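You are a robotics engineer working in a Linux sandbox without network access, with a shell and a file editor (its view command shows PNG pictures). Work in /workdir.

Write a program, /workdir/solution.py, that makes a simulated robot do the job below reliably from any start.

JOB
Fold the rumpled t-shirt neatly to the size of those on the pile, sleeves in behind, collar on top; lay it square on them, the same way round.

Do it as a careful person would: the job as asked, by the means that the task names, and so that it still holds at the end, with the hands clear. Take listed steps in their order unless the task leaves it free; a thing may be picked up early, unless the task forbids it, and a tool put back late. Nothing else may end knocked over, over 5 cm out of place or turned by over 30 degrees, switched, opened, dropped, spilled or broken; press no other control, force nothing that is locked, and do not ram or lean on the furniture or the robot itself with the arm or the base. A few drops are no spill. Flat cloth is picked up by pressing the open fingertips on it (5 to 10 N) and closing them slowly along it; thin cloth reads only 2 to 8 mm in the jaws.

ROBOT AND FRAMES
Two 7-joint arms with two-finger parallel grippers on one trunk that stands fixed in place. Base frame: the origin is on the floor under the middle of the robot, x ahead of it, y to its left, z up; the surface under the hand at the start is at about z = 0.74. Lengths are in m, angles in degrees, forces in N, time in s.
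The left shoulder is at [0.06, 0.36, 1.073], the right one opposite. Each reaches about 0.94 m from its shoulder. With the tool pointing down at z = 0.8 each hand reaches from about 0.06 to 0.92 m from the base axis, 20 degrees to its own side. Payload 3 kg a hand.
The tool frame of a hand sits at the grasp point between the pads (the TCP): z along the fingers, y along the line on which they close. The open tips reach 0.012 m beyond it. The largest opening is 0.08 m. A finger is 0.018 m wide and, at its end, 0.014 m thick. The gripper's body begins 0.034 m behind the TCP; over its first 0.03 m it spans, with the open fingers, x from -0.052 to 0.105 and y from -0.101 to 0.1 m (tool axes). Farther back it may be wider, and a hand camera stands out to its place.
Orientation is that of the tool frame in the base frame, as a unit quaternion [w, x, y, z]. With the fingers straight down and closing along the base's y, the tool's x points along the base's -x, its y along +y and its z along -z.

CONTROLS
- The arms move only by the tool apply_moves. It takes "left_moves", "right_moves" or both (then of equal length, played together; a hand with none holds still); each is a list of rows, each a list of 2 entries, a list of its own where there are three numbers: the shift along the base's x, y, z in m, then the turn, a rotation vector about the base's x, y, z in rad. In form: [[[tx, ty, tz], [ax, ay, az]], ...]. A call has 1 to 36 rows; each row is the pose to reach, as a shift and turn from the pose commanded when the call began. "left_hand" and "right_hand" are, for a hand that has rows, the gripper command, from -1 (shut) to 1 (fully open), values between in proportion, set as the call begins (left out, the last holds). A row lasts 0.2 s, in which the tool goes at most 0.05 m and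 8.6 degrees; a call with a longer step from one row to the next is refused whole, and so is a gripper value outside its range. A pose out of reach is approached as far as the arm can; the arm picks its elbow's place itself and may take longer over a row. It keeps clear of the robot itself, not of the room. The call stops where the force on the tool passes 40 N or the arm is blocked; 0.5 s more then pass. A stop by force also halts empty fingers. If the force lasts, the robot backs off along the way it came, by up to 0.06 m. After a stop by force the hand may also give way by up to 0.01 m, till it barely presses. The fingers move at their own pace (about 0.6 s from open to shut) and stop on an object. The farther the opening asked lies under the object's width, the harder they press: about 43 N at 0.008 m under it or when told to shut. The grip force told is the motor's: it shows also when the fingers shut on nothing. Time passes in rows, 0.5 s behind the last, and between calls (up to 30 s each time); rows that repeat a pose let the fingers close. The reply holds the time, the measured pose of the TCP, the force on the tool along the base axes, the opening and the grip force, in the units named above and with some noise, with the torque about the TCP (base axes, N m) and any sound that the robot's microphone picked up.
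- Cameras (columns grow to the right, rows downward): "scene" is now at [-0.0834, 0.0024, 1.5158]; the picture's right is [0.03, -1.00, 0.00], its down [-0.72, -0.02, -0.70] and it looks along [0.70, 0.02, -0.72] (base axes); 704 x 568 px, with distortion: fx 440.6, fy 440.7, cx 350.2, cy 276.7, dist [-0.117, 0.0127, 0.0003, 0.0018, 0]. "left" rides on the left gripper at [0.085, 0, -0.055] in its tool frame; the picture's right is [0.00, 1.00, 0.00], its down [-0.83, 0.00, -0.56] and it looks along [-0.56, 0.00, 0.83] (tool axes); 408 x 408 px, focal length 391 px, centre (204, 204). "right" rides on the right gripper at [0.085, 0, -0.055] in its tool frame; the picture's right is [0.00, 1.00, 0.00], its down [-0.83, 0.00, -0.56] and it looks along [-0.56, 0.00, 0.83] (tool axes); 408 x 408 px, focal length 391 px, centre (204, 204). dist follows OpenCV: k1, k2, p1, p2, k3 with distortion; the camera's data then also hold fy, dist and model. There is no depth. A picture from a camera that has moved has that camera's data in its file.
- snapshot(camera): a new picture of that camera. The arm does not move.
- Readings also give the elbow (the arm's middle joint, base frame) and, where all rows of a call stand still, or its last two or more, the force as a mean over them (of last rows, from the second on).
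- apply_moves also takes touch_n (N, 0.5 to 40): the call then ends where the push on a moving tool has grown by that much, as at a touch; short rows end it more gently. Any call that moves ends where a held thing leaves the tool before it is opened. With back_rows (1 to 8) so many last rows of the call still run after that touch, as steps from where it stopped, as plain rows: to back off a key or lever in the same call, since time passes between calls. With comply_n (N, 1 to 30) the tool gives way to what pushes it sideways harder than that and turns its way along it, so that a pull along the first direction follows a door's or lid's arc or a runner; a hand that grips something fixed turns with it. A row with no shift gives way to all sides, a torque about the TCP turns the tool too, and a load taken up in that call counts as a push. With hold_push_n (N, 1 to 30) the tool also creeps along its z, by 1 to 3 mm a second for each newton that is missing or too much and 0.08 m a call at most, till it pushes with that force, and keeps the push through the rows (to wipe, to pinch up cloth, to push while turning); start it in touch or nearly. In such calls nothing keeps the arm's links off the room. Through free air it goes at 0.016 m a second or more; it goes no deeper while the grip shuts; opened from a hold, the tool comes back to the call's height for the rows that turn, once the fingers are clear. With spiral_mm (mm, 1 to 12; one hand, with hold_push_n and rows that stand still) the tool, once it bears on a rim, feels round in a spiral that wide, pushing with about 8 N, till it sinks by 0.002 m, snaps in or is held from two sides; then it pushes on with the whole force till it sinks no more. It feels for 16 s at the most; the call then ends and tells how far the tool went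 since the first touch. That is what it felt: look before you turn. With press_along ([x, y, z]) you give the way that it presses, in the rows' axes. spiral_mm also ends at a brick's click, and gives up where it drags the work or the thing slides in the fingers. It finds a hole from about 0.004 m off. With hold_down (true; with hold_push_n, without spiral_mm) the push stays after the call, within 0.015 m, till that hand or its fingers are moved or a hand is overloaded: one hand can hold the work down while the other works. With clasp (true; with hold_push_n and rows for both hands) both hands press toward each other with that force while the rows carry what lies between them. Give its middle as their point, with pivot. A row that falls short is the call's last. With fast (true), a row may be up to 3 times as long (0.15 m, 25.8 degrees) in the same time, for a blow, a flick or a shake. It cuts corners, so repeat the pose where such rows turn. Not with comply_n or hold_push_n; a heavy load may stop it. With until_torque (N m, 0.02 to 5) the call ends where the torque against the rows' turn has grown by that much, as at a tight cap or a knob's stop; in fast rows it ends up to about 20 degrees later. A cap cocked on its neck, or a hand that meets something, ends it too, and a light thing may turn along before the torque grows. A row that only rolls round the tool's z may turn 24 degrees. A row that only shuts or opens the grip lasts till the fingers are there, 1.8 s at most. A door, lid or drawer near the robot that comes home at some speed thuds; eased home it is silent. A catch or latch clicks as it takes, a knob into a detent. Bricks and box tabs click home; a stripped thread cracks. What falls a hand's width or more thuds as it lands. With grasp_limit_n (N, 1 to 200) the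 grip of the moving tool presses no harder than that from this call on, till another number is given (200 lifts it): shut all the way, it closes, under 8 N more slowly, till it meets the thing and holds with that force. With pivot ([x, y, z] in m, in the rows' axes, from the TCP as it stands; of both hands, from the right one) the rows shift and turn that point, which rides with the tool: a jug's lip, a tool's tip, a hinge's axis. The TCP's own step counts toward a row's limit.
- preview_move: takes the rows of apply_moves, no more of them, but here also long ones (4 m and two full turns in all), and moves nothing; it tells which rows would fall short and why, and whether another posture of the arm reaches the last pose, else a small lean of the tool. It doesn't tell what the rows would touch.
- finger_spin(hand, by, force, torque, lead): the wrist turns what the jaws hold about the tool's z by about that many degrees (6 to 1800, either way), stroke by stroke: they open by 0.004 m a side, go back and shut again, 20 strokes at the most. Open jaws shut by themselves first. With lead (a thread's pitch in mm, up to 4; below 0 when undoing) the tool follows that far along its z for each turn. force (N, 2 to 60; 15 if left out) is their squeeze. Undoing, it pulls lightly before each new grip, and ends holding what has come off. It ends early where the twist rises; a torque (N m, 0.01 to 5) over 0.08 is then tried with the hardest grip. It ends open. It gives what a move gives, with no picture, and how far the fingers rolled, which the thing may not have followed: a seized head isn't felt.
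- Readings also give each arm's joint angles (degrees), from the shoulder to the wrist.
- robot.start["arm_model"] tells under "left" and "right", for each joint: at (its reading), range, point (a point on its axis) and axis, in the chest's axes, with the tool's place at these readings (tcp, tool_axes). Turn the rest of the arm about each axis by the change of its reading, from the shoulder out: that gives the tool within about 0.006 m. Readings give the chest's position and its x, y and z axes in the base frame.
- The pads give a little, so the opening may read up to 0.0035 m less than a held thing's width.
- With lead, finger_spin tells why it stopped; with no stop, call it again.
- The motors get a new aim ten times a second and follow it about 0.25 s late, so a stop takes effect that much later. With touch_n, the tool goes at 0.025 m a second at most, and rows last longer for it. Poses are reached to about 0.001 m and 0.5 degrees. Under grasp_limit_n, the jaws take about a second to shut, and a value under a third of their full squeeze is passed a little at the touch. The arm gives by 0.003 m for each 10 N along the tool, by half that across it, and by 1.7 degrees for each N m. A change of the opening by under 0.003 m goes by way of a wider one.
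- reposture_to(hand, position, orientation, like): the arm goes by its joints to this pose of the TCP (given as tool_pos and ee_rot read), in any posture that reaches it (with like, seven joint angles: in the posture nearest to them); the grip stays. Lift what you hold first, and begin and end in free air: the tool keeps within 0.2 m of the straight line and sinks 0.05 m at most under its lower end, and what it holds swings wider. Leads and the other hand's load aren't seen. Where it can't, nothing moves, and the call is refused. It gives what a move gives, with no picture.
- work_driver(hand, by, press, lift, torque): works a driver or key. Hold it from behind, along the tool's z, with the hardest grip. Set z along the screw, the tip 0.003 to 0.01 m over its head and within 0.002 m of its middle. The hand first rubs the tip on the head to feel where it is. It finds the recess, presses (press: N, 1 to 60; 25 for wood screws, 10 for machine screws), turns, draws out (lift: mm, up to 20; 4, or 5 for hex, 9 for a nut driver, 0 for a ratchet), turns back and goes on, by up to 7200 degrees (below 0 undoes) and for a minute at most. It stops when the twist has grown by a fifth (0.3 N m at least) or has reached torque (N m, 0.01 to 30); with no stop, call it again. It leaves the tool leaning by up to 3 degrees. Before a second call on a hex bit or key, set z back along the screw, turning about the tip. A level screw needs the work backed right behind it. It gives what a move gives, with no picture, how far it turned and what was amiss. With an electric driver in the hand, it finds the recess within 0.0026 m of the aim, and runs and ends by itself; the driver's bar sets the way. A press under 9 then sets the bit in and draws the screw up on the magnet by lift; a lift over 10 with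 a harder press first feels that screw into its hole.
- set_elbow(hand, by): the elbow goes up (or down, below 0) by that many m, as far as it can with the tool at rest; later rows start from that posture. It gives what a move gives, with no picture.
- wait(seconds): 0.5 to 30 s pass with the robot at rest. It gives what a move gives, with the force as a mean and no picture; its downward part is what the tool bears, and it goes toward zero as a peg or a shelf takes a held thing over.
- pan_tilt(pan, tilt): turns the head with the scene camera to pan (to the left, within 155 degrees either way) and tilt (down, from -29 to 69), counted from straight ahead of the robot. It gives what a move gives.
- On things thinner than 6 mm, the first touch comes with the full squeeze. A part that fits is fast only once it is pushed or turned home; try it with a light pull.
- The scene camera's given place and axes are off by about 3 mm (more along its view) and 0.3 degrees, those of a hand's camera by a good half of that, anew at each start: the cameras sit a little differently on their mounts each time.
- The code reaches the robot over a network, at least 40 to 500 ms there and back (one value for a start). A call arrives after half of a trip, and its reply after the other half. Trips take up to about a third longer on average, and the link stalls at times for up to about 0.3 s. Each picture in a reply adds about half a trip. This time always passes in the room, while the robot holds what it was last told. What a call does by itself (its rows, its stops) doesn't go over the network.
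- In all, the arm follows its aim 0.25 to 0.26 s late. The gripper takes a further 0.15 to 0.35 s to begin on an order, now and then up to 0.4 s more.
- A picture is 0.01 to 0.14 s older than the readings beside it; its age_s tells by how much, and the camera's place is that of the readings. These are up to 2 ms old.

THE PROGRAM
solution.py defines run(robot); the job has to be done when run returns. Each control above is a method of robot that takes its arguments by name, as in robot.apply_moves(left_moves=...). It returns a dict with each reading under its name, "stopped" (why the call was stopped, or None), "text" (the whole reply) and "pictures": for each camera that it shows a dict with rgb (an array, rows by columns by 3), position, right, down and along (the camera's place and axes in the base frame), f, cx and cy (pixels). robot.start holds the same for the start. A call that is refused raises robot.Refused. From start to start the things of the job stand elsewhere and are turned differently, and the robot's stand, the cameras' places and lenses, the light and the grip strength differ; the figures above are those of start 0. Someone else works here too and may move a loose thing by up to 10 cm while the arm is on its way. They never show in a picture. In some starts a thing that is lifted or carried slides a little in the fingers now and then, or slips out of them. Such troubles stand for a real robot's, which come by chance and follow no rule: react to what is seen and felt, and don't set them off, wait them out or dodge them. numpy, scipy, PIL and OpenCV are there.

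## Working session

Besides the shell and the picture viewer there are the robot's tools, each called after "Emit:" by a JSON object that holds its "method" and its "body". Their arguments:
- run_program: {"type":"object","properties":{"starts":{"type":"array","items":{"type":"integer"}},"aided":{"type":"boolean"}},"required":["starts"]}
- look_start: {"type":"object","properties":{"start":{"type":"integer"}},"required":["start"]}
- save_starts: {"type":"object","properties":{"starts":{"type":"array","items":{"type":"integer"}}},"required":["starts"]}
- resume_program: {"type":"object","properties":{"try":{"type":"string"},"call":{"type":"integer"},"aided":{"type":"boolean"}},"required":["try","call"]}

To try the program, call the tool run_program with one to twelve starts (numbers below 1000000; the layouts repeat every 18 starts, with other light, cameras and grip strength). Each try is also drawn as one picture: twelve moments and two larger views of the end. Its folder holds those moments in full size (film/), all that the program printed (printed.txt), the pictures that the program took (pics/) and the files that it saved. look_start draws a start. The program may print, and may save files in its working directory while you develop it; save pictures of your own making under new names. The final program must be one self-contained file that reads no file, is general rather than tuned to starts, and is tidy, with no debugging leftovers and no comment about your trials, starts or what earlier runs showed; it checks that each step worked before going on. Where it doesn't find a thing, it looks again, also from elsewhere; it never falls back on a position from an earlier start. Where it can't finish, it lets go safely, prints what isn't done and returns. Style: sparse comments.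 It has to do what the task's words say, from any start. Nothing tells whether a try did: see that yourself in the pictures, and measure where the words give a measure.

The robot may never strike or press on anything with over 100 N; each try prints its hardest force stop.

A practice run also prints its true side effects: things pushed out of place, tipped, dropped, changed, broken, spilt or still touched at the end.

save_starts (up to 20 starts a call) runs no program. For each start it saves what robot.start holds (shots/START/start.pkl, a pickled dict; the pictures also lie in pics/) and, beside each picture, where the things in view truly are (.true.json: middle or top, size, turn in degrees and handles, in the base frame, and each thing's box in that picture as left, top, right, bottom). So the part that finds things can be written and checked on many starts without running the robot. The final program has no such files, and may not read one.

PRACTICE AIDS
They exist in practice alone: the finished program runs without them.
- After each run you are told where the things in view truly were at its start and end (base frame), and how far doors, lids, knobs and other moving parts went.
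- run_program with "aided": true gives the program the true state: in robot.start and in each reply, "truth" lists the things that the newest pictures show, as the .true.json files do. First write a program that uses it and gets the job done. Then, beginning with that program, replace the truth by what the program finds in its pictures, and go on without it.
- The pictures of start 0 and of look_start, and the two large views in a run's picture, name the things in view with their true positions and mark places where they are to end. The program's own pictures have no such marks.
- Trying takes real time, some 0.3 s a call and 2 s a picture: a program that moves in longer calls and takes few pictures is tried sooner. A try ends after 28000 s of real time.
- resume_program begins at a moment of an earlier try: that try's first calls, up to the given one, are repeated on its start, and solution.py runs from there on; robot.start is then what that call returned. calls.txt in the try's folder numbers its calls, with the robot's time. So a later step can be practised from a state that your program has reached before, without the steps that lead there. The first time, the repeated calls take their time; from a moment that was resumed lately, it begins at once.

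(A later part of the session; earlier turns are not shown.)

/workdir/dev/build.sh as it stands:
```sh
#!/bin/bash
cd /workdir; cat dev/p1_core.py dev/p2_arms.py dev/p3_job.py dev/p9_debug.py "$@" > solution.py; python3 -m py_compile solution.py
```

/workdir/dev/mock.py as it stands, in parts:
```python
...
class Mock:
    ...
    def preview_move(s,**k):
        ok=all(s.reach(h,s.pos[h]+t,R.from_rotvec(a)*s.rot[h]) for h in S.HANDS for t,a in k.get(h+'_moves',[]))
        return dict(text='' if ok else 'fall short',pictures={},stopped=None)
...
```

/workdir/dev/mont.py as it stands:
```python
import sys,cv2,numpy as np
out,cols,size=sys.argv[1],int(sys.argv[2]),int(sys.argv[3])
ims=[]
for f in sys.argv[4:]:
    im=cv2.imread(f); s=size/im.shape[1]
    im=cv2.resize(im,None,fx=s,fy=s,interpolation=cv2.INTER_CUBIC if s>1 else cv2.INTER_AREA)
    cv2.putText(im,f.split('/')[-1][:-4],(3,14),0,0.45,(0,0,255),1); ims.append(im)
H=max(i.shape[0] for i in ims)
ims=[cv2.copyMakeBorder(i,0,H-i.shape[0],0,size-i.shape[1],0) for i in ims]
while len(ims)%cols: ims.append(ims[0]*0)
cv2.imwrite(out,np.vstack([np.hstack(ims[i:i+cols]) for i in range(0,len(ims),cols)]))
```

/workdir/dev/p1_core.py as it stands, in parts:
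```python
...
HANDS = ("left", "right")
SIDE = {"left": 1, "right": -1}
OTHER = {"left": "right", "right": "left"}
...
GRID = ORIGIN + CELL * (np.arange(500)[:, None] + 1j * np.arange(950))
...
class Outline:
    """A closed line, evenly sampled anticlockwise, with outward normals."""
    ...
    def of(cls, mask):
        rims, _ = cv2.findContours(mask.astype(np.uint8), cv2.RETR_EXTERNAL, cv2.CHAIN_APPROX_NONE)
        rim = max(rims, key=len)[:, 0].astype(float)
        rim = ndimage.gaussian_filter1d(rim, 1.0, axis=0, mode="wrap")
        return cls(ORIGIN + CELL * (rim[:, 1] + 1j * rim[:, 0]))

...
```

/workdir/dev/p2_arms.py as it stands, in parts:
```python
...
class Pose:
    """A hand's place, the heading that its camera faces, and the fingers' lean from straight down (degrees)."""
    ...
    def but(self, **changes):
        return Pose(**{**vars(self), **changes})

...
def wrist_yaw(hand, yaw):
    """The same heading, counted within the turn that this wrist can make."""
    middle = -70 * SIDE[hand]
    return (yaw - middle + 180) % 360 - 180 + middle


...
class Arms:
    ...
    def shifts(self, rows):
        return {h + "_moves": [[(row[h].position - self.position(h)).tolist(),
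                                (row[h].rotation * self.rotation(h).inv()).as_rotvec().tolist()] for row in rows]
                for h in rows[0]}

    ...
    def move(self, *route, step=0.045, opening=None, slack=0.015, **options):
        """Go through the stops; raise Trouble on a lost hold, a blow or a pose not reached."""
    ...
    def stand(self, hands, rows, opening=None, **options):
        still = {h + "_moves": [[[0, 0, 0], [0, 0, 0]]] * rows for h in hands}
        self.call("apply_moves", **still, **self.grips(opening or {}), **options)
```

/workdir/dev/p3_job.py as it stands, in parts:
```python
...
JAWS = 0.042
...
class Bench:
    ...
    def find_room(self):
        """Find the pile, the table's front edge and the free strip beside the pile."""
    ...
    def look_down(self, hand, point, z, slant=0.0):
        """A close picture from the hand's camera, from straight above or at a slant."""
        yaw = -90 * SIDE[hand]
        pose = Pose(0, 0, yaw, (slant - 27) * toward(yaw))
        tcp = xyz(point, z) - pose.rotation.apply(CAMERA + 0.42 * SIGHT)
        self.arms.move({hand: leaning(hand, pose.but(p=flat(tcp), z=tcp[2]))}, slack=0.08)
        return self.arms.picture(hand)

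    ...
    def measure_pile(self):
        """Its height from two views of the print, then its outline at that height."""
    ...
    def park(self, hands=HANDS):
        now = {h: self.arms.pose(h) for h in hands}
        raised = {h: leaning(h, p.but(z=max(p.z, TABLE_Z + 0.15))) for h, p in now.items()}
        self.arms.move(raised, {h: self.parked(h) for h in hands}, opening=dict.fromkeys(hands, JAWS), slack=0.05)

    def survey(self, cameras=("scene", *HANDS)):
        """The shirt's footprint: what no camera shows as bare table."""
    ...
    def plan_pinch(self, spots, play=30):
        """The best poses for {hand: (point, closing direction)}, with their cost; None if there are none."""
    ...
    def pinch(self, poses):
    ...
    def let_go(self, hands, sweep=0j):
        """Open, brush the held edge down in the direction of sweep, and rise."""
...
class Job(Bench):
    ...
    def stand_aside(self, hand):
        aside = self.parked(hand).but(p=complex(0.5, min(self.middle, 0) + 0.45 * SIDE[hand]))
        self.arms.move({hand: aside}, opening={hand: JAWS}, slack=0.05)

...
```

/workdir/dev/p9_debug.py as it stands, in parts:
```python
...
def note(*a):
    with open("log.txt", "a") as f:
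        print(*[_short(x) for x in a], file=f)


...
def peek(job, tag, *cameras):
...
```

View /tmp/m.png

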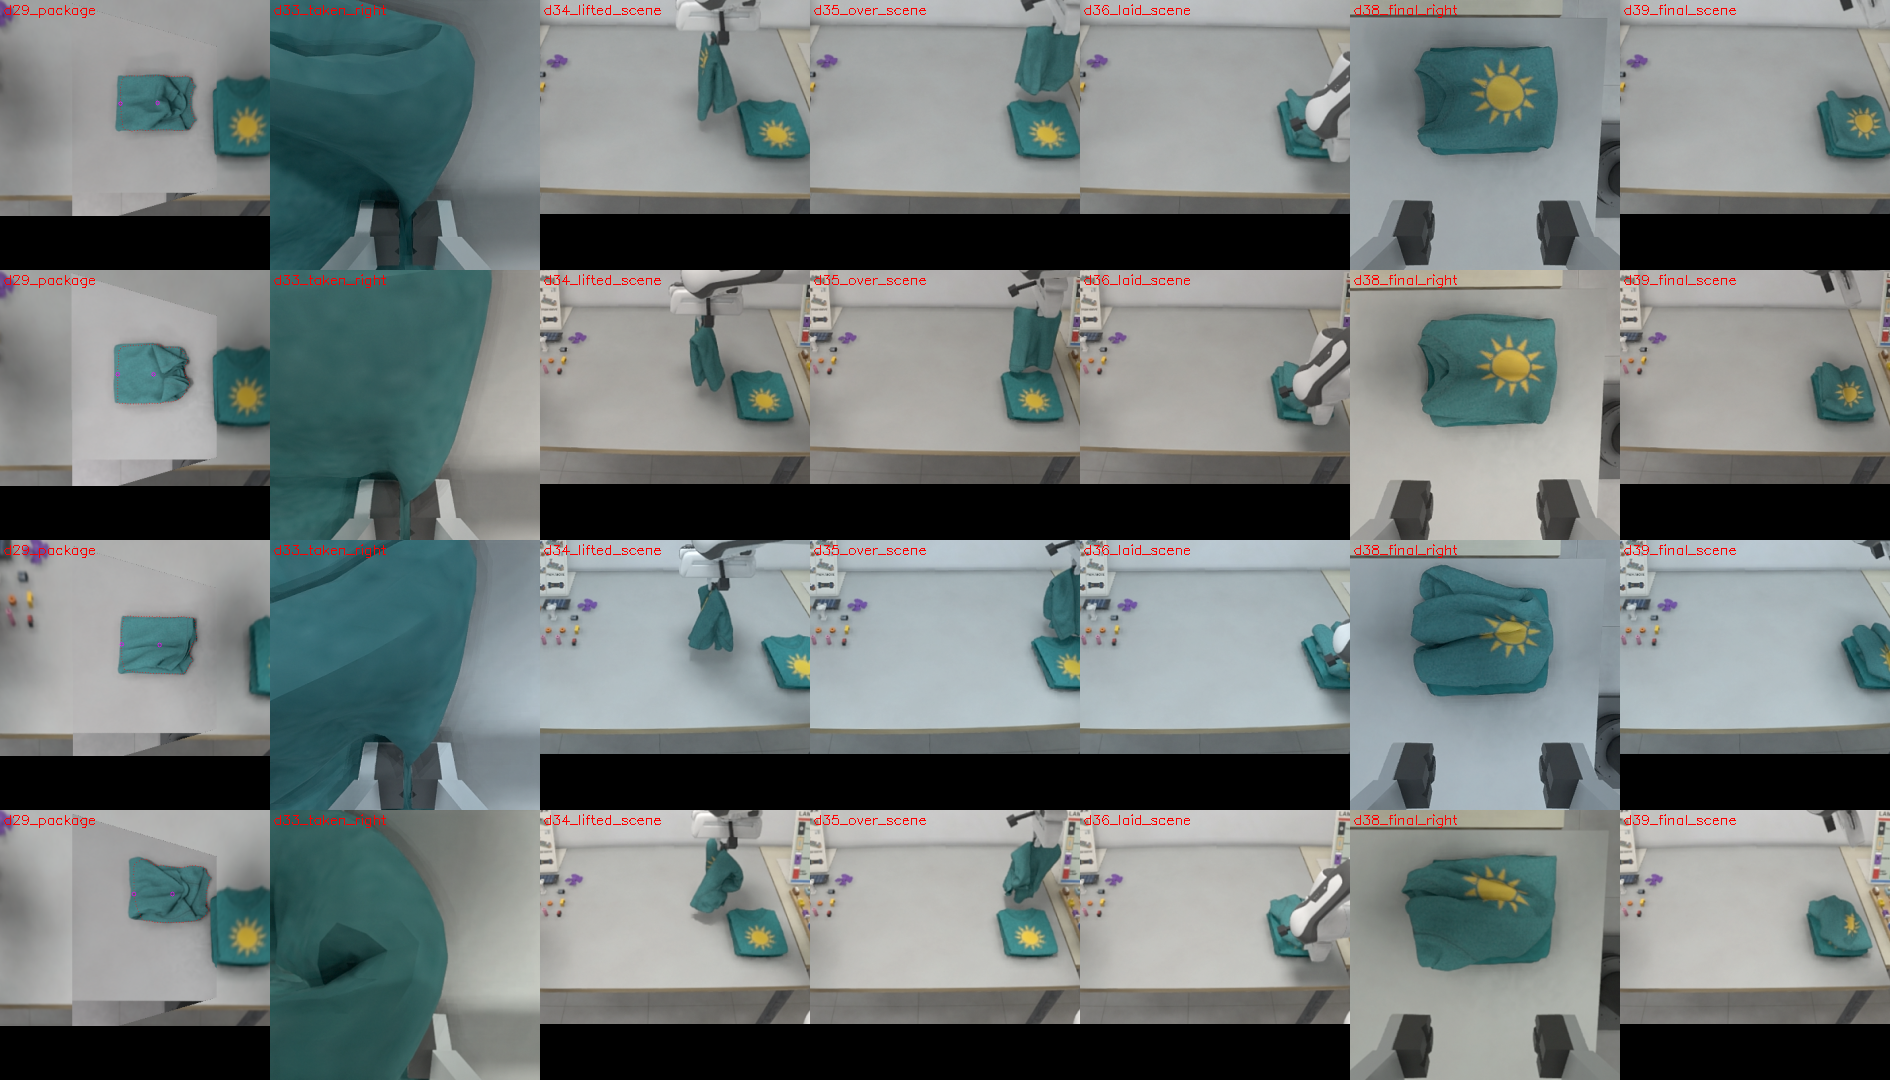

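```bash
cd /workdir && grep -A3 -E "^package" runs/013_start{0,2,4,11,12}/log.txt | grep -c . ; for s in 0 2 4 11 12; do echo -n "$s: "; grep -A12 -E "^package" runs/013_start$s/log.txt | grep -oE "r:\[[^]]*\] w=[0-9.]+" | sed -n '4,7p' | grep -oE "w=.*" | tr '\n' ' '; echo; done; cat shots/0/pics/*scene*.true.json | head -c 1500; cat dev/mock.py | head -100
```

```text
24
0: w=41.9 w=42.0 w=4.8 w=4.4 
2: w=42.1 w=42.1 w=3.6 w=3.6 
4: w=41.7 w=41.7 w=4.4 w=4.3 
11: w=42.1 w=42.1 w=3.1 w=2.8 
12: w=42.4 w=42.4 w=4.0 w=3.5 
{"time_s": 0.0, "things": [{"name": "teal t-shirt", "centre": [0.662, -0.037, 0.762], "corners": [[0.551, -0.023, 0.755], [0.639, -0.129, 0.757], [0.773, -0.036, 0.75], [0.641, 0.09, 0.745]], "top_z": 0.805, "box": [322, 244, 414, 312]}, {"name": "folded teal t-shirt", "centre": [0.615, -0.329, 0.771], "size": [0.189, 0.229, 0.021], "yaw": -89.0, "tilt": 0, "foot_top_z": [0.761, 0.782], "box": [457, 255, 548, 327]}, {"name": "folded teal t-shirt", "centre": [0.625, -0.325, 0.75], "size": [0.189, 0.229, 0.021], "yaw": -91.0, "tilt": 0, "foot_top_z": [0.738, 0.762], "box": [453, 262, 540, 331]}, {"name": "capacitor block", "centre": [0.63, -0.541, 0.766], "size": [0.018, 0.034, 0.048], "yaw": -90.0, "tilt": 0, "foot_top_z": [0.742, 0.79], "box": [578, 277, 591, 293]}, {"name": "power resistor block", "centre": [0.565, -0.541, 0.762], "size": [0.018, 0.034, 0.04], "yaw": -90.0, "tilt": 0, "foot_top_z": [0.742, 0.782], "box": [586, 297, 600, 314]}, {"name": "diode block", "centre": [0.695, -0.541, 0.76], "size": [0.018, 0.034, 0.036], "yaw": 90.0, "tilt": 0, "foot_top_z": [0.742, 0.778], "box": [569, 260, 582, 274]}, {"name": "yellow lamp block", "centre": [0.76, -0.541, 0.763], "size": [0.018, 0.034, 0.042], "yaw": -90.0, "tilt": 0, "foot_top_z": [0.742,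 0.784], "box": [561, 243, 574, 256]}, {"name": "toggle block", "centre": [0.63, -0.593, 0.765], "size": [0.018, 0.034, 0.046], "yaw": 90.0, "tilt": 0, "foot_top_z": [0.742, 0.788], "box": [598, 279, 611, 294]}, {"name": "diode bimport sys,os,pickle,json,glob,importlib.util,traceback,shutil
import numpy as np,cv2
from scipy.spatial.transform import Rotation as R
sys.path.insert(0,'/workdir/dev'); import util
spec=importlib.util.spec_from_file_location('S','/workdir/solution.py'); S=importlib.util.module_from_spec(spec); spec.loader.exec_module(S)
G=S.GRID
def pile_of(k):
    t=json.load(open(f'/workdir/shots/{k}/pics/000_scene.true.json')); t=t if isinstance(t,list) else t.get('things',t)
    f=[x for x in t if 'folded' in json.dumps(x)]; f=max(f,key=lambda x:x['centre'][2]); return complex(*f['centre'][:2])
def sun(c): return (abs(G-c)<0.032)|((abs(G-c)<0.055)&(np.cos(12*np.angle(G-c))>0.4)&(abs(G-c)>0.035))
def warp(m,f):  # f: new point -> old point
    z=f(G); c=(z-S.ORIGIN)/S.CELL
    return cv2.remap(m.astype(np.uint8),c.imag.astype(np.float32),c.real.astype(np.float32),cv2.INTER_NEAREST)>0
class Mock:
    class Refused(Exception): pass
    def __init__(s,k,mode):
        st=pickle.load(open(f'/workdir/shots/{k}/start.pkl','rb')); s.scene=st['pictures']['scene']
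        s.pos={h:np.array(st[h+'_tool_pos'],float) for h in S.HANDS}; s.rot={h:R.from_quat(np.roll(st[h+'_ee_rot'],-1)) for h in S.HANDS}
        s.w={h:0.08 for h in S.HANDS}; s.held={}; s.t=0; s.pile=pile_of(k); s.edge=s.pile.real-0.215; s.top=0
        mid=max(0,s.pile.imag+0.375); axis=1; org=complex(s.edge+0.06,mid+0.02)
        s.cloth=S.paint(org+axis*S.FLAT.points); s.up=sun(org+axis*S.CHEST); s.down=s.up&False
        if mode%2: s.up,s.down=s.down,s.up
        s.fold(org+0.27,-S.toward(15)); s.up&=False; s.full=(org,axis,mode%2); s.first=True
        s.pilem=S.paint(s.pile+np.array([-.1145-.0945j,.1145-.0945j,.1145+.0945j,-.1145+.0945j])); s.pilesun=sun(s.pile-0.04)
        s.onpile=False; s.start=s.reply({n:s.pic(n) for n in ('scene','left','right')})
    def fold(s,p,inward):
        keep=S.dot(G-p,inward)>0; f=lambda z:z-2*S.dot(z-p,inward)*inward
        flap=warp(s.cloth&~keep,f); up=warp(s.down&~keep,f)
        s.up=(s.up&keep&~flap)|up; s.down&=keep; s.cloth=(s.cloth&keep)|flap
    def pic(s,n):
        if n=='scene': c=dict(s.scene)
        else:
            r=s.rot[n]; c=dict(position=s.pos[n]+r.apply([.085,0,-.055]),right=r.apply([0,1,0]),down=r.apply([-.829,0,-.559]),along=r.apply([-.559,0,.829]),f=391.,cx=204.,cy=204.,rgb=np.zeros((408,408,3)))
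        H,W=c['rgb'].shape[:2]; uv=np.stack(np.meshgrid(np.arange(W),np.arange(H)),-1).reshape(-1,2)
        d=util.ray(c,uv); im=np.full((H*W,3),150,np.uint8)
        def at(z):
            p=c['position']+d*((z-c['position'][2])/np.minimum(d[:,2],-1e-3))[:,None]; return p[:,0]+1j*p[:,1]
        p=at(0.744); im[p.real<s.edge]=(170,130,80); im[p.real<s.edge-0.015]=90
        def lay(p,m,u): i=S.cells(p); im[m[i]]=(40,120,118); im[u[i]]=(220,180,50)
        if not s.onpile: lay(p,s.cloth,s.up)
        lay(at(0.762),s.pilem,s.pilesun&False); lay(at(0.782),s.pilem,s.pilesun)
        if s.onpile: lay(at(0.797),s.cloth,s.up)
        c['rgb']=im.reshape(H,W,3); return c
    def reply(s,pics=None,text='',push=0):
        r=dict(clock=round(s.t,1),stopped=None,text=text,pictures=pics or {})
        for h in S.HANDS:
            r.update({h+'_tool_pos':s.pos[h].tolist(),h+'_ee_rot':np.roll(s.rot[h].as_quat(),1).tolist(),h+'_grip_width':s.w[h],h+'_wrist_force':[0,0,push],
              h+'_elbow':(S.SHOULDER[h]+[0.1,0,0.3]).tolist(),h+'_joint angles':[0]*7})
        return r
    def snapshot(s,camera): return s.reply({camera:s.pic(camera)})
    def pan_tilt(s,**k): return s.reply()
    def reach(s,h,p,r):
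        f=r.apply([0,0,1]); v=p-0.207*f-S.SHOULDER[h]; a=v@f
        return np.hypot(a,np.linalg.norm(v-a*f)-0.088)<0.719
    def preview_move(s,**k):
        ok=all(s.reach(h,s.pos[h]+t,R.from_rotvec(a)*s.rot[h]) for h in S.HANDS for t,a in k.get(h+'_moves',[]))
        return dict(text='' if ok else 'fall short',pictures={},stopped=None)
    def apply_moves(s,**k):
        rel=[h for h in S.HANDS if k.get(h+'_hand',-1)>-1 and h in s.held]
        if rel: s.release(rel)
        for h in S.HANDS:
            if h+'_hand' in k:
                s.w[h]=(k[h+'_hand']+1)*0.04; p=S.flat(s.pos[h])
                if s.w[h]==0 and S.grow(s.cloth,0.01)[S.cells(p)]: s.w[h]=0.003; s.held[h]=p; s.top=0; s.yaw0=s.rot[h]
            rows=k.get(h+'_moves')
            if not rows: continue
            assert len(rows)<=36; p0,r0=s.pos[h].copy(),s.rot[h]; last=(np.zeros(3),R.identity())
            for t,a in rows:
                assert np.linalg.norm(t-last[0])<=0.0501 and (R.from_rotvec(a)*last[1].inv()).magnitude()<=0.151,'long step'
                last=(np.array(t),R.from_rotvec(a))
                if s.reach(h,p0+t,last[1]*r0): s.pos[h],s.rot[h]=p0+t,last[1]*r0
                if h in s.held: s.top=max(s.top,s.pos[h][2])
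            if 'hold_push_n' in k: s.pos[h][2]=0.756
            n=len(rows)
        s.t+=0.2*n+0.6
        return s.reply(push=6 if 'hold_push_n' in k else 0)
    def release(s,rel):
        now={h:S.flat(s.pos[h]) for h in rel}; old=s.held; s.held={}
        if s.top>1.0 and len(rel)==2:
            if s.first:
                org,axis,d=s.full; s.cloth=S.paint(org+axis*S.FLAT.points); s.up=sun(org+axis*S.CHEST); s.down=s.up&False
                if d: s.up,s.down=s.down,s.up
                s.first=False
            a,b=old['left'],old['right']; c,d=(now['left']+now['right'])/2,S.unit(now['left']-now['right']); m,u=(a+b)/2,S.unit(a-b)
            flip=S.dot(G[s.cloth].mean()-m,-1j*u)>0
            f=lambda z:m+u*(np.conj((z-c)/d) if flip else (z-c)/d)
            s.cloth,s.up,s.down=(warp(x,f) for x in ((s.cloth,s.down,s.up) if flip else (s.cloth,s.up,s.down)))
            s.fold(c+0.003*(-1j*d),1j*d)
        elif s.top>1.0:
            h,=rel; m=old[h]; u=S.unit(G[s.cloth].mean()-m); c=now[h]-0.012
            if S.area(s.up)>0.002: f=lambda z:m+u*(z-c)
            else: f=lambda z:m+u*np.conj(z-c); s.up,s.down=s.down,s.up
            s.cloth,s.up=warp(s.cloth,f),warp(s.up,f); s.onpile=abs(c-s.pile)<0.2
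        else:
            a,b=np.mean(list(old.values())),np.mean(list(now.values())); i=S.unit(b-a); s.fold((a+b)/2+0.008*i,i)
for k in map(int,sys.argv[2:]):
    d=f'/tmp/mock/{k}'; shutil.rmtree(d,ignore_errors=True); os.makedirs(d); os.chdir(d); S._count[:]=[0,0]; S._picks.clear()
    try: S.run(Mock(k,int(sys.argv[1])))
    except Exception: traceback.print_exc()
    print(k,' | '.join(l.strip()[:70] for l in open('log.txt') if l.split()[0] in('STEP','TROUBLE','FINAL','preview','pile')))
```

```bash
cd /workdir && cat > dev/x2.py <<'EOF'


def run(robot):
    job = Job(robot)
    job.find_room()
    job.park()
    arms = job.arms
    if job.pile_at.imag > -0.3:
        for near in HANDS:
            far = OTHER[near]
            for (ny, nl), (fy, fl) in itertools.product([(0, 0), (0, 14), (180, 30), (180, 45)], [(180, 0), (180, 14), (0, 30)]):
                res = []
                for y in (0.2, 0.0, -0.2):
                    ok = None
                    for d in (0.14, 0.17, 0.2, 0.24):
                        poses = {near: Pose(complex(0.58 - d / 2, y), 0.76, wrist_yaw(near, ny), nl),
                                 far: Pose(complex(0.58 + d / 2, y), 0.76, wrist_yaw(far, fy), -fl)}
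                        wide = {h: p.but(p=p.p + 0.12j * SIDE[h] + (-0.04 if h == near else 0), z=0.9) for h, p in poses.items()}
                        rows = arms.rows([wide, poses], 0.1)
                        rows = rows[::-1][::len(rows) // 36 + 1][::-1]
                        text = robot.preview_move(**arms.shifts(rows))["text"]
                        if "fall short" not in text:
                            ok = d
                            break
                        why = "other" if "other arm" in text else "joint" if "joint" in text else "reach"
                    res.append(ok or why)
                note("near", near, (ny, nl), (fy, fl), res)
        note(text)
        return
    job.measure_pile()
    job.survey()
    c = GRID[job.shirt].mean()
    p = Outline.of(job.shirt).points
    p = p[np.argmin(p.imag)] + 0.02j
    job.stand_aside("left")
    job.pinch(job.plan_pinch({"right": (p, 1j)}, 75)[1])
    s = arms.pose("right")
    arms.move({"right": s.but(z=0.85)}, {"right": s.but(p=job.pile_at + 0.1j, z=0.85)}, {"right": s.but(p=job.pile_at - 0.1j, z=0.82)}, step=0.03)
    peek(job, "dragged")
    arms.move({"right": s.but(p=job.pile_at - 0.1j, z=1.25)}, {"right": s.but(p=job.pile_at + 0.3j, z=1.25)}, {"right": s.but(p=job.pile_at + 0.4j, z=0.85)}, slack=0.1)
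    job.let_go(["right"])
    job.look_down("right", job.pile_at, 0.78)
    peek(job, "after", "right", "scene")
    pose = Pose(job.pile_at + 0.03, job.pile_z + 0.03, 90)
    arms.move({"right": pose.but(z=0.9)}, {"right": pose}, opening={"right": JAWS})
    for _ in range(2):
        arms.stand(["right"], 6, hold_push_n=6)
    peek(job, "pressed", "right")
    arms.stand(["right"], 5, {"right": 0}, hold_push_n=6)
    peek(job, "pinched", "right")
    arms.stand(["right"], 3, {"right": JAWS})
    arms.move({"right": pose.but(z=0.9)})
    job.look_down("right", job.pile_at, 0.78)
    peek(job, "after", "right", "scene")
EOF
dev/build.sh dev/x2.py
```

```text
(no output)
```

Emit:
{"method": "run_program", "body": {"starts": [0]}}

```text
start 0: the program ran to its end; ended at 65 s after 39 calls; force stops 0; side effects: none; picture: runs/014_start0/film.png
truly, at the start (base frame, m): teal t-shirt middle [0.662, -0.037, 0.762]; folded teal t-shirt middle [0.615, -0.329, 0.771], turned -89.0 degrees; folded teal t-shirt middle [0.625, -0.325, 0.75], turned -91.0 degrees; capacitor block middle [0.63, -0.541, 0.766], turned -90.0 degrees; power resistor block middle [0.565, -0.541, 0.762], turned -90.0 degrees; diode block middle [0.695, -0.541, 0.76], turned 90.0 degrees; yellow lamp block middle [0.76, -0.541, 0.763], turned -90.0 degrees; toggle block middle [0.63, -0.593, 0.765], turned 90.0 degrees; diode block middle [0.565, -0.593, 0.76], turned -90.0 degrees
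truly, at the end (base frame, m): teal t-shirt middle [0.633, 0.062, 0.782]; folded teal t-shirt middle [0.614, -0.341, 0.771], turned -91.0 degrees; folded teal t-shirt middle [0.625, -0.329, 0.75], turned -92.0 degrees; capacitor block middle [0.63, -0.541, 0.766], turned -90.0 degrees; power resistor block middle [0.565, -0.541, 0.762], turned -90.0 degrees; diode block middle [0.695, -0.541, 0.76], turned 90.0 degrees
```

Emit:
{"method": "run_program", "body": {"starts": [2]}}

```text
start 2: the program ran to its end; ended at 43 s after 162 calls; force stops 0; side effects: none; picture: runs/015_start2/film.png
truly, at the start (base frame, m): teal t-shirt middle [0.675, -0.026, 0.762]; folded teal t-shirt middle [0.615, -0.279, 0.771], turned -89.0 degrees; folded teal t-shirt middle [0.625, -0.275, 0.75], turned -91.0 degrees; power resistor block middle [0.565, -0.491, 0.762], turned -90.0 degrees; capacitor block middle [0.63, -0.491, 0.766], turned -90.0 degrees; diode block middle [0.695, -0.491, 0.76], turned 90.0 degrees; diode block middle [0.565, -0.543, 0.76], turned -90.0 degrees; toggle block middle [0.63, -0.543, 0.765], turned 90.0 degrees; yellow lamp block middle [0.76, -0.491, 0.763], turned -90.0 degrees; dimmer block middle [0.695, -0.543, 0.764], turned -90.0 degrees; buzzer block middle [0.76, -0.543, 0.762], turned -90.0 degrees; power resistor block middle [0.825, -0.491, 0.762], turned -90.0 degrees; switch block middle [0.725, 0.455, 0.749], turned -90.0 degrees
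truly, at the end (base frame, m): teal t-shirt middle [0.675, -0.026, 0.762]; folded teal t-shirt middle [0.615, -0.279, 0.771], turned -89.0 degrees; folded teal t-shirt middle [0.625, -0.275, 0.75], turned -91.0 degrees; switch block middle [0.725, 0.455, 0.749], turned -90.0 degrees; saddle clip middle [0.785, 0.455, 0.749], turned -90.0 degrees
```

```bash
cd /workdir; ls -la --time-style=full-iso runs/014_start0/film.png runs/015_start2/film.png; grep -E "^near|short" runs/015_start2/log.txt | cut -c1-400; cat runs/014_start0/log.txt | cut -c1-200 | sed -E 's/ e=\[[^]]*\]//g; s/l:.* r:/r:/' | tail -18; python3 dev/mont.py /tmp/m.png 4 400 $(ls runs/014_start0/d*.png | grep -v letgo)
```

```text
-rw-r--r-- 1 agent agent 1080036 1970-01-01 00:00:00.000000000 +0000 runs/014_start0/film.png
-rw-r--r-- 1 agent agent  936666 1970-01-01 00:00:00.000000000 +0000 runs/015_start2/film.png
near left [0,0] [180,0] [reach,0.24,0.14]
near left [0,0] [180,14] [reach,0.2,0.17]
near left [0,0] [0,30] [reach,reach,0.14]
near left [0,14] [180,0] [reach,0.17,0.17]
near left [0,14] [180,14] [reach,0.14,0.14]
near left [0,14] [0,30] [reach,0.14,0.14]
near left [180,30] [180,0] [reach,0.14,0.14]
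near left [180,30] [180,14] [reach,0.14,0.14]
near left [180,30] [0,30] [reach,0.14,0.14]
near left [180,45] [180,0] [reach,0.14,0.14]
near left [180,45] [180,14] [reach,0.14,0.14]
near left [180,45] [0,30] [reach,0.14,0.14]
near right [0,0] [180,0] [0.14,0.2,reach]
near right [0,0] [180,14] [0.17,0.17,reach]
near right [0,0] [0,30] [0.14,0.14,reach]
near right [0,14] [180,0] [0.14,0.17,reach]
near right [0,14] [180,14] [0.14,0.14,reach]
near right [0,14] [0,30] [0.14,0.14,reach]
near right [180,30] [180,0] [0.14,0.14,reach]
near right [180,30] [180,14] [0.14,0.14,reach]
near right [180,30] [0,30] [0.14,0.14,reach]
near right [180,45] [180,0] [0.14,0.14,reach]
near right [180,45] [180,14] [0.14,0.14,reach]
near right [180,45] [0,30] [0.14,0.14,reach]
left hand would fall short: row 11, 12, 13, 14, 15 (row 11: the arm is stretched; short by 0.018 m and 3.0 degrees; no clear posture reaches the last pose from here)
[12] apply t=15.5 real=1   r:[0.627, -0.212, 1.138] w=42.0 F=[0.2, -0.2, -0.9]
[13] apply t=19.8 real=1   r:[0.656, -0.111, 0.855] w=42.0 F=[0.2, -0.2, -0.2]
drift right (-0.006+0j) 0.007 0.023
[15] apply t=21.7 real=5   r:[0.647, -0.109, 0.768] w=42.0 F=[-0.9, -0.6, 2.4]
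[16] apply t=23.7 real=12   r:[0.648, -0.11, 0.766] w=42.0 F=[-0.9, -0.8, 5.6]
[17] apply t=30.3 real=47   r:[0.648, -0.109, 0.764] w=6.2 F=[-1.1, 0.0, 6.1]
[18] apply t=34.1 real=31   r:[0.615, -0.432, 0.818] w=6.2 F=[-0.2, 0.2, 0.2]
[20] apply t=41.2 real=42   r:[0.615, 0.067, 0.849] w=6.2 F=[1.0, -0.1, 0.8]
[21] apply t=42.8 real=10   r:[0.615, 0.067, 0.849] w=42.3 F=[0.6, -0.3, 0.5]
[22] apply t=44.5 real=9   r:[0.615, 0.067, 0.918] w=42.3 F=[-0.3, 0.5, -0.4]
[24] apply t=48.2 real=4   r:[0.615, -0.28, 1.113] w=42.3 F=[0.3, -0.3, 0.4]
[28] apply t=51.8 real=1   r:[0.645, -0.333, 0.807] w=42.3 F=[0.7, 0.4, 0.3]
[29] apply t=53.7 real=1   r:[0.645, -0.333, 0.793] w=42.3 F=[-0.6, 1.2, 4.2]
[30] apply t=55.6 real=2   r:[0.645, -0.333, 0.789] w=42.3 F=[-0.9, -0.2, 6.3]
[32] apply t=58.1 real=2   r:[0.645, -0.333, 0.789] w=0.1 F=[-0.8, 0.8, 6.6]
[34] apply t=61.0 real=3   r:[0.644, -0.333, 0.79] w=41.6 F=[-0.4, -0.3, 2.0]
[35] apply t=62.4 real=1   r:[0.646, -0.332, 0.897] w=41.6 F=[-0.4, -0.7, -0.3]
[36] apply t=64.3 real=1   r:[0.617, -0.281, 1.113] w=41.6 F=[0.1, 0.9, 0.2]
```

View /tmp/m.png

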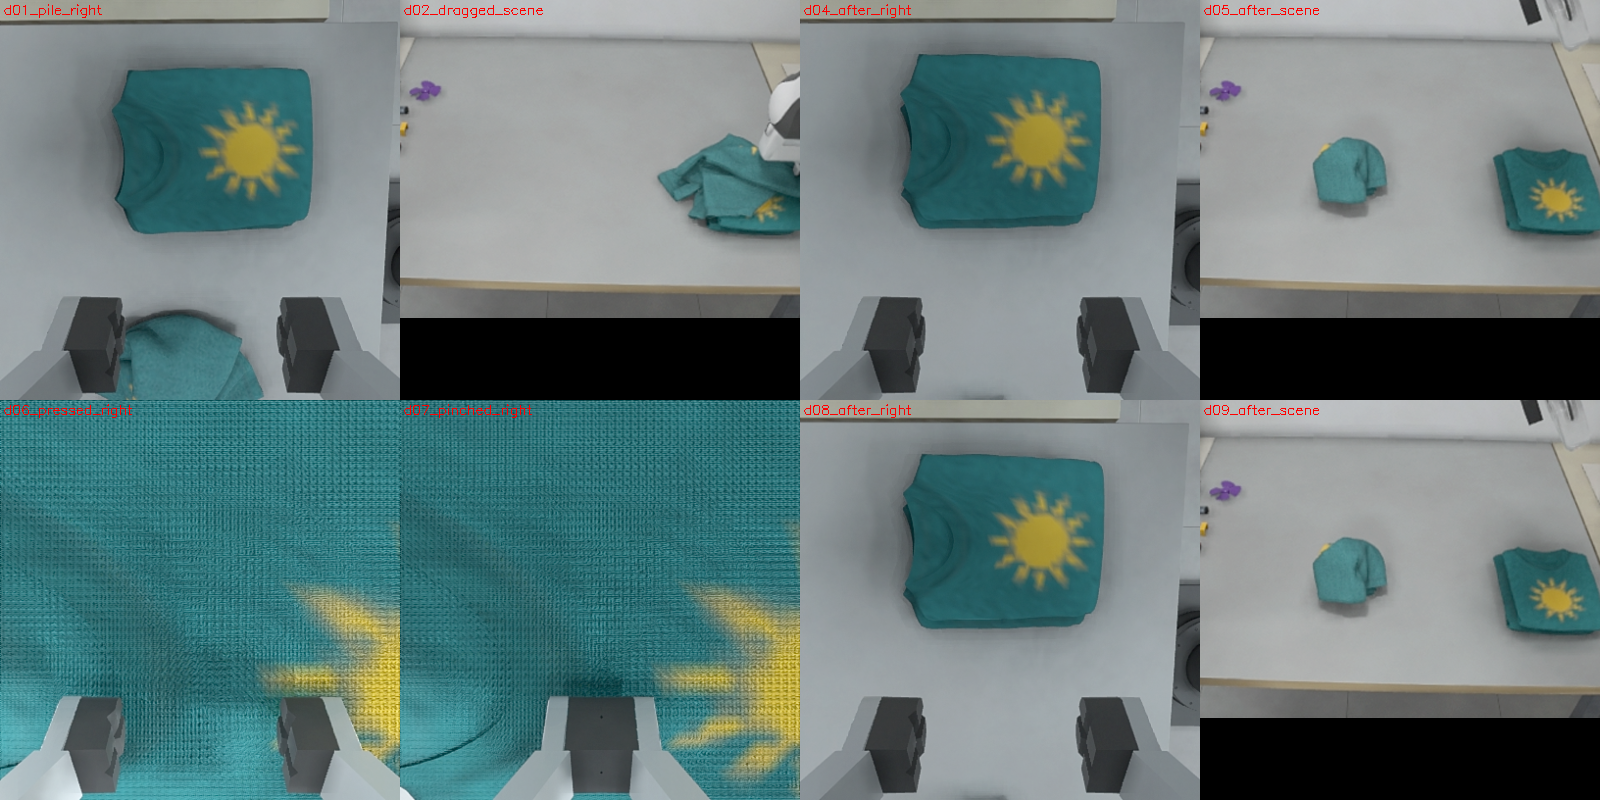

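```bash
cd /workdir && python3 dev/mont.py /tmp/m.png 7 270 $(for s in 3 10 14 1; do ls runs/013_start$s/d*.png | grep -E "survey" | head -7; n=$(ls runs/013_start$s/d*.png | grep -E "survey" | head -7 | wc -l); for i in $(seq $n 6); do ls runs/013_start$s/d01*; done; done); grep -h "preview refused" runs/013_start*/log.txt | cut -c1-250 | head; for s in 3 10 13 14; do grep -E "^layout" runs/013_start$s/log.txt | tr '\n' '|'; echo; done
```

```text
layout 0.206 0.205 0.196 0.0 0.0|layout 0.612 0.523 0.589 0.001 0.0|layout 1.12 0.93 0.985 0.001 0.0|layout 0.887 0.728 0.778 0.0 0.001|layout 1.215 0.948 0.999 0.0 0.0|layout 0.665 0.764 0.814 0.0 0.004|
layout 0.211 0.203 0.194 0.0 0.0|layout 0.388 0.441 0.484 0.0 0.0|layout 0.541 0.481 0.523 0.0 0.004|layout 0.841 0.863 0.917 0.0 0.0|layout 0.787 0.681 0.708 0.001 0.004|layout 0.802 0.841 0.888 0.001 0.0|
layout 0.231 0.206 0.196 0.0 0.001|layout 0.407 0.467 0.522 0.0 0.0|layout 0.474 0.404 0.444 0.001 0.0|layout 0.215 0.264 0.301 0.004 0.0|layout 0.546 0.525 0.547 0.001 0.005|layout 0.727 0.65 0.672 0.0 0.005|
layout 0.21 0.209 0.2 0.0 0.0|layout 0.328 0.4 0.479 0.0 0.0|layout 0.509 0.566 0.597 0.002 0.005|layout 0.738 0.644 0.673 0.0 0.005|layout 1.153 0.924 0.981 0.0 0.0|layout 1.3 0.942 0.997 0.0 0.005|
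```

View /tmp/m.png

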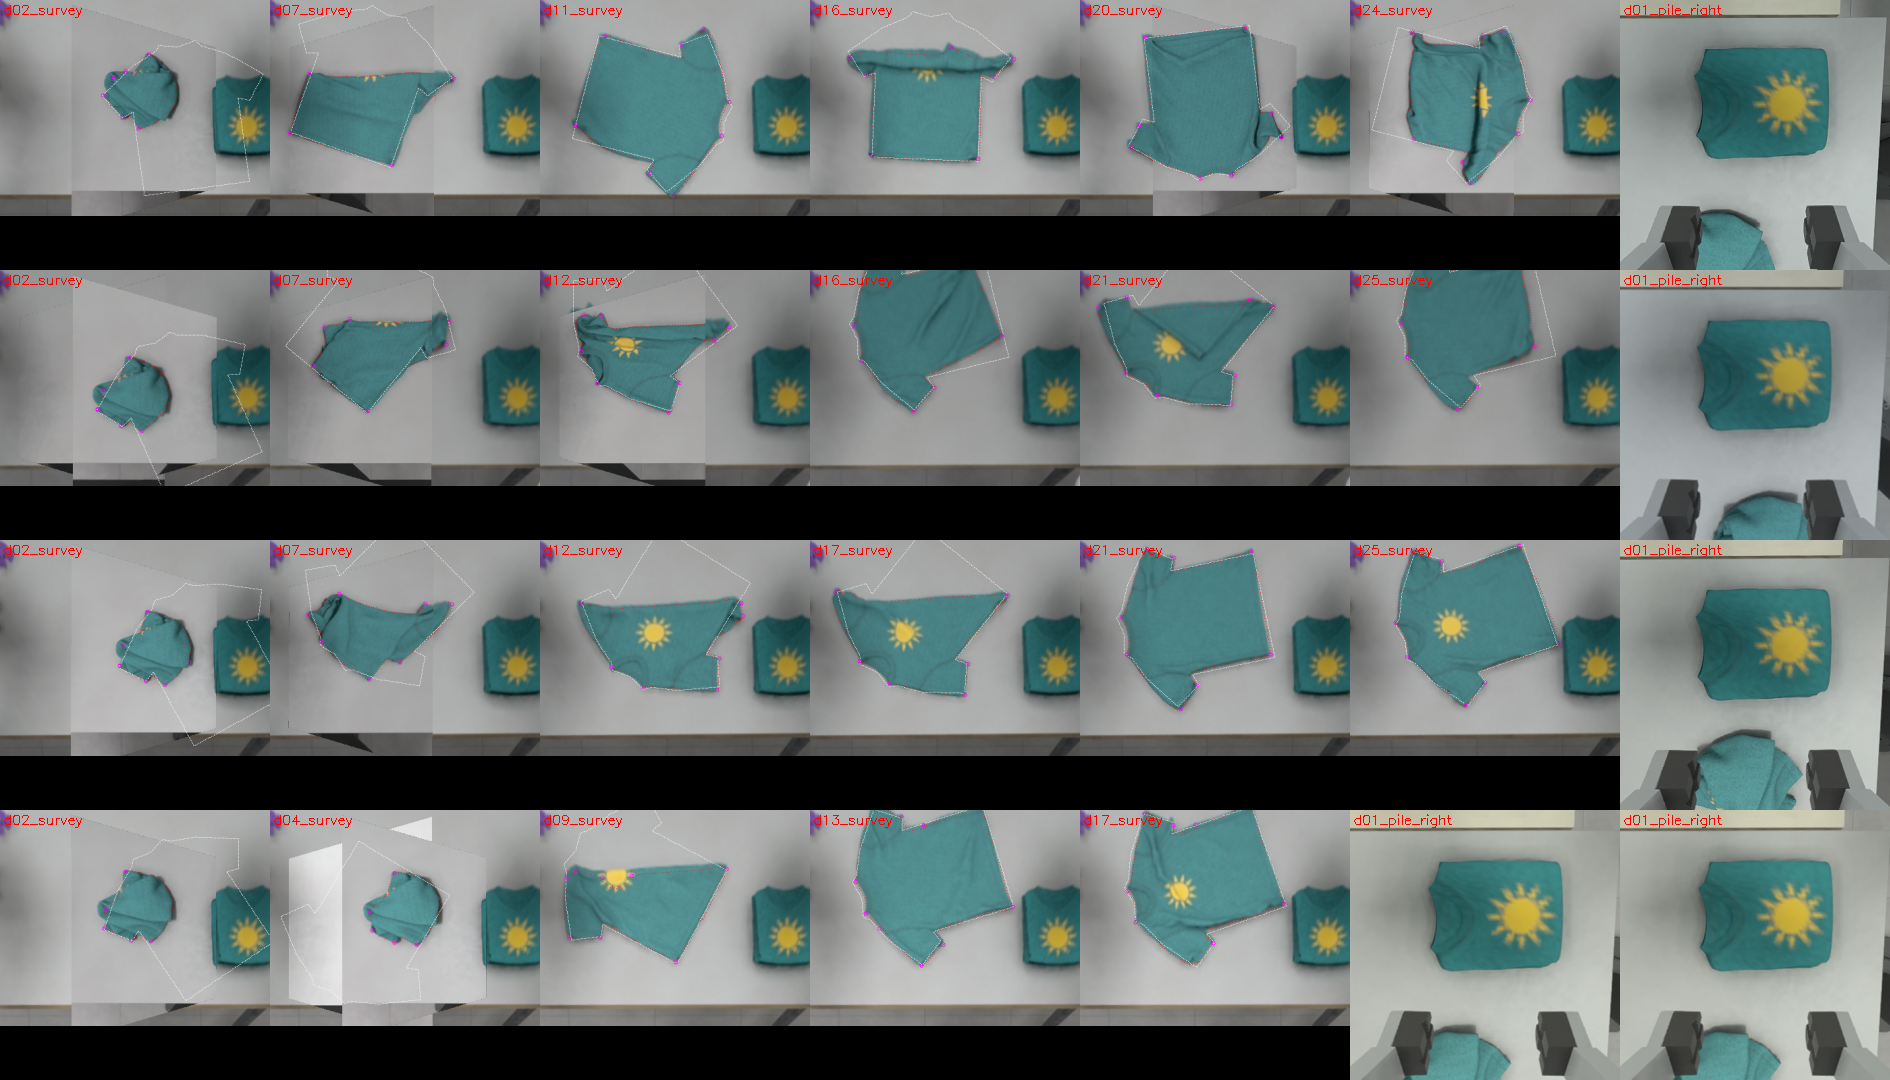

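```bash
cd /workdir && for s in 0 1 2 4 6 11 12 14; do echo -n "$s: $(grep pick runs/013_start$s/log.txt | tr '\n' ' ' | sed 's/pick //g') | "; python3 - <<EOF
import re
prev=(42,42);out=[]
for l in open('runs/013_start$s/log.txt'):
    if l.startswith(('STEP','check','package')): out.append(' '.join(l.split()[:2]))
    w=re.findall(r'w=([\d.]+)',l)
    if len(w)==2:
        w=tuple(map(float,w))
        for i in (0,1):
            if w[i]<12 and prev[i]>12: out.append('LR'[i]+str(w[i]))
        prev=w
print(*out)
EOF
done; python3 dev/mont.py /tmp/m.png 6 300 $(for s in 0 1 2 14 11 4; do ls runs/013_start$s/d*strip.png; done) $(for s in 0 1 2 14 11 4; do ls runs/013_start$s/d*letgo*.png | tail -2 | head -$( [ $s = 1 -o $s = 14 ] && echo 2 || echo 1) | tail -1; done) $(for s in 0 1 2 14 11 4; do ls runs/013_start$s/d*package_right.png; done)
```

```text
0: lean2 0 half -1 inset 0.003 height 0.045 cinset 0.003  | STEP ends L1.2 R4.3 STEP edge L2.6 R3.5 STEP edge L2.4 R3.1 STEP crease L3.0 R4.4 check oneside L2.1 R3.3 check strip L2.1 package 0.161 R4.8
1: lean2 0 half -1 inset 0.01 height 0.08 cinset 0.012  | STEP ends L0.0 STEP ends L5.0 R4.3 STEP edge L3.1 R2.7 STEP edge L3.1 R2.7 STEP crease L4.3 R4.4 check oneside L2.3 R2.3 check strip L3.4 package 0.176 L3.7
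2: lean2 18 half -1 inset 0.01 height 0.08 cinset 0.003  | STEP ends L2.8 R3.1 STEP edge L2.8 R4.1 STEP edge L2.1 R3.0 STEP crease L3.3 R4.1 check oneside L2.5 R3.1 check strip L3.2 package 0.172 R3.6
4: lean2 18 half -1 inset 0.003 height 0.045 cinset 0.003  | STEP ends L2.5 R4.3 STEP edge L2.4 R4.1 STEP edge L2.2 R2.6 STEP crease L2.5 R4.1 check oneside L1.9 R2.8 check strip L2.6 package 0.158 R4.4
6: lean2 18 half 1 inset 0.003  | STEP ends L3.5 R3.6 STEP edge L3.2 R2.2 STEP edge L2.9 R2.7 STEP crease L4.5 R4.3 check oneside L3.1 R2.7 check strip L0.0
11: lean2 0 half -1 inset 0.003 height 0.045 cinset 0.003  | STEP ends L3.1 R4.3 STEP edge L2.4 R4.1 STEP edge L2.3 R2.6 STEP crease L3.5 R4.3 check oneside L2.4 R2.5 check strip R3.8 package 0.167 R3.1
12: lean2 18 half -1 inset 0.003 height 0.045 cinset 0.003  | STEP ends L3.4 R4.4 STEP edge L2.8 R4.0 STEP edge L2.2 R3.4 STEP crease L2.4 R4.4 check oneside L1.9 R3.5 check strip L1.0 package 0.165 R4.0
14: lean2 0 half -1 inset 0.01 height 0.045 cinset 0.003  | STEP ends L3.9 R4.6 STEP ends L4.9 R4.7 STEP ends L5.4 R5.0 STEP edge L3.3 R2.4 STEP edge L3.3 R2.6 STEP crease L4.3 R4.3 check oneside L2.9 R2.5 check strip L3.4 package 0.166 L5.4
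```

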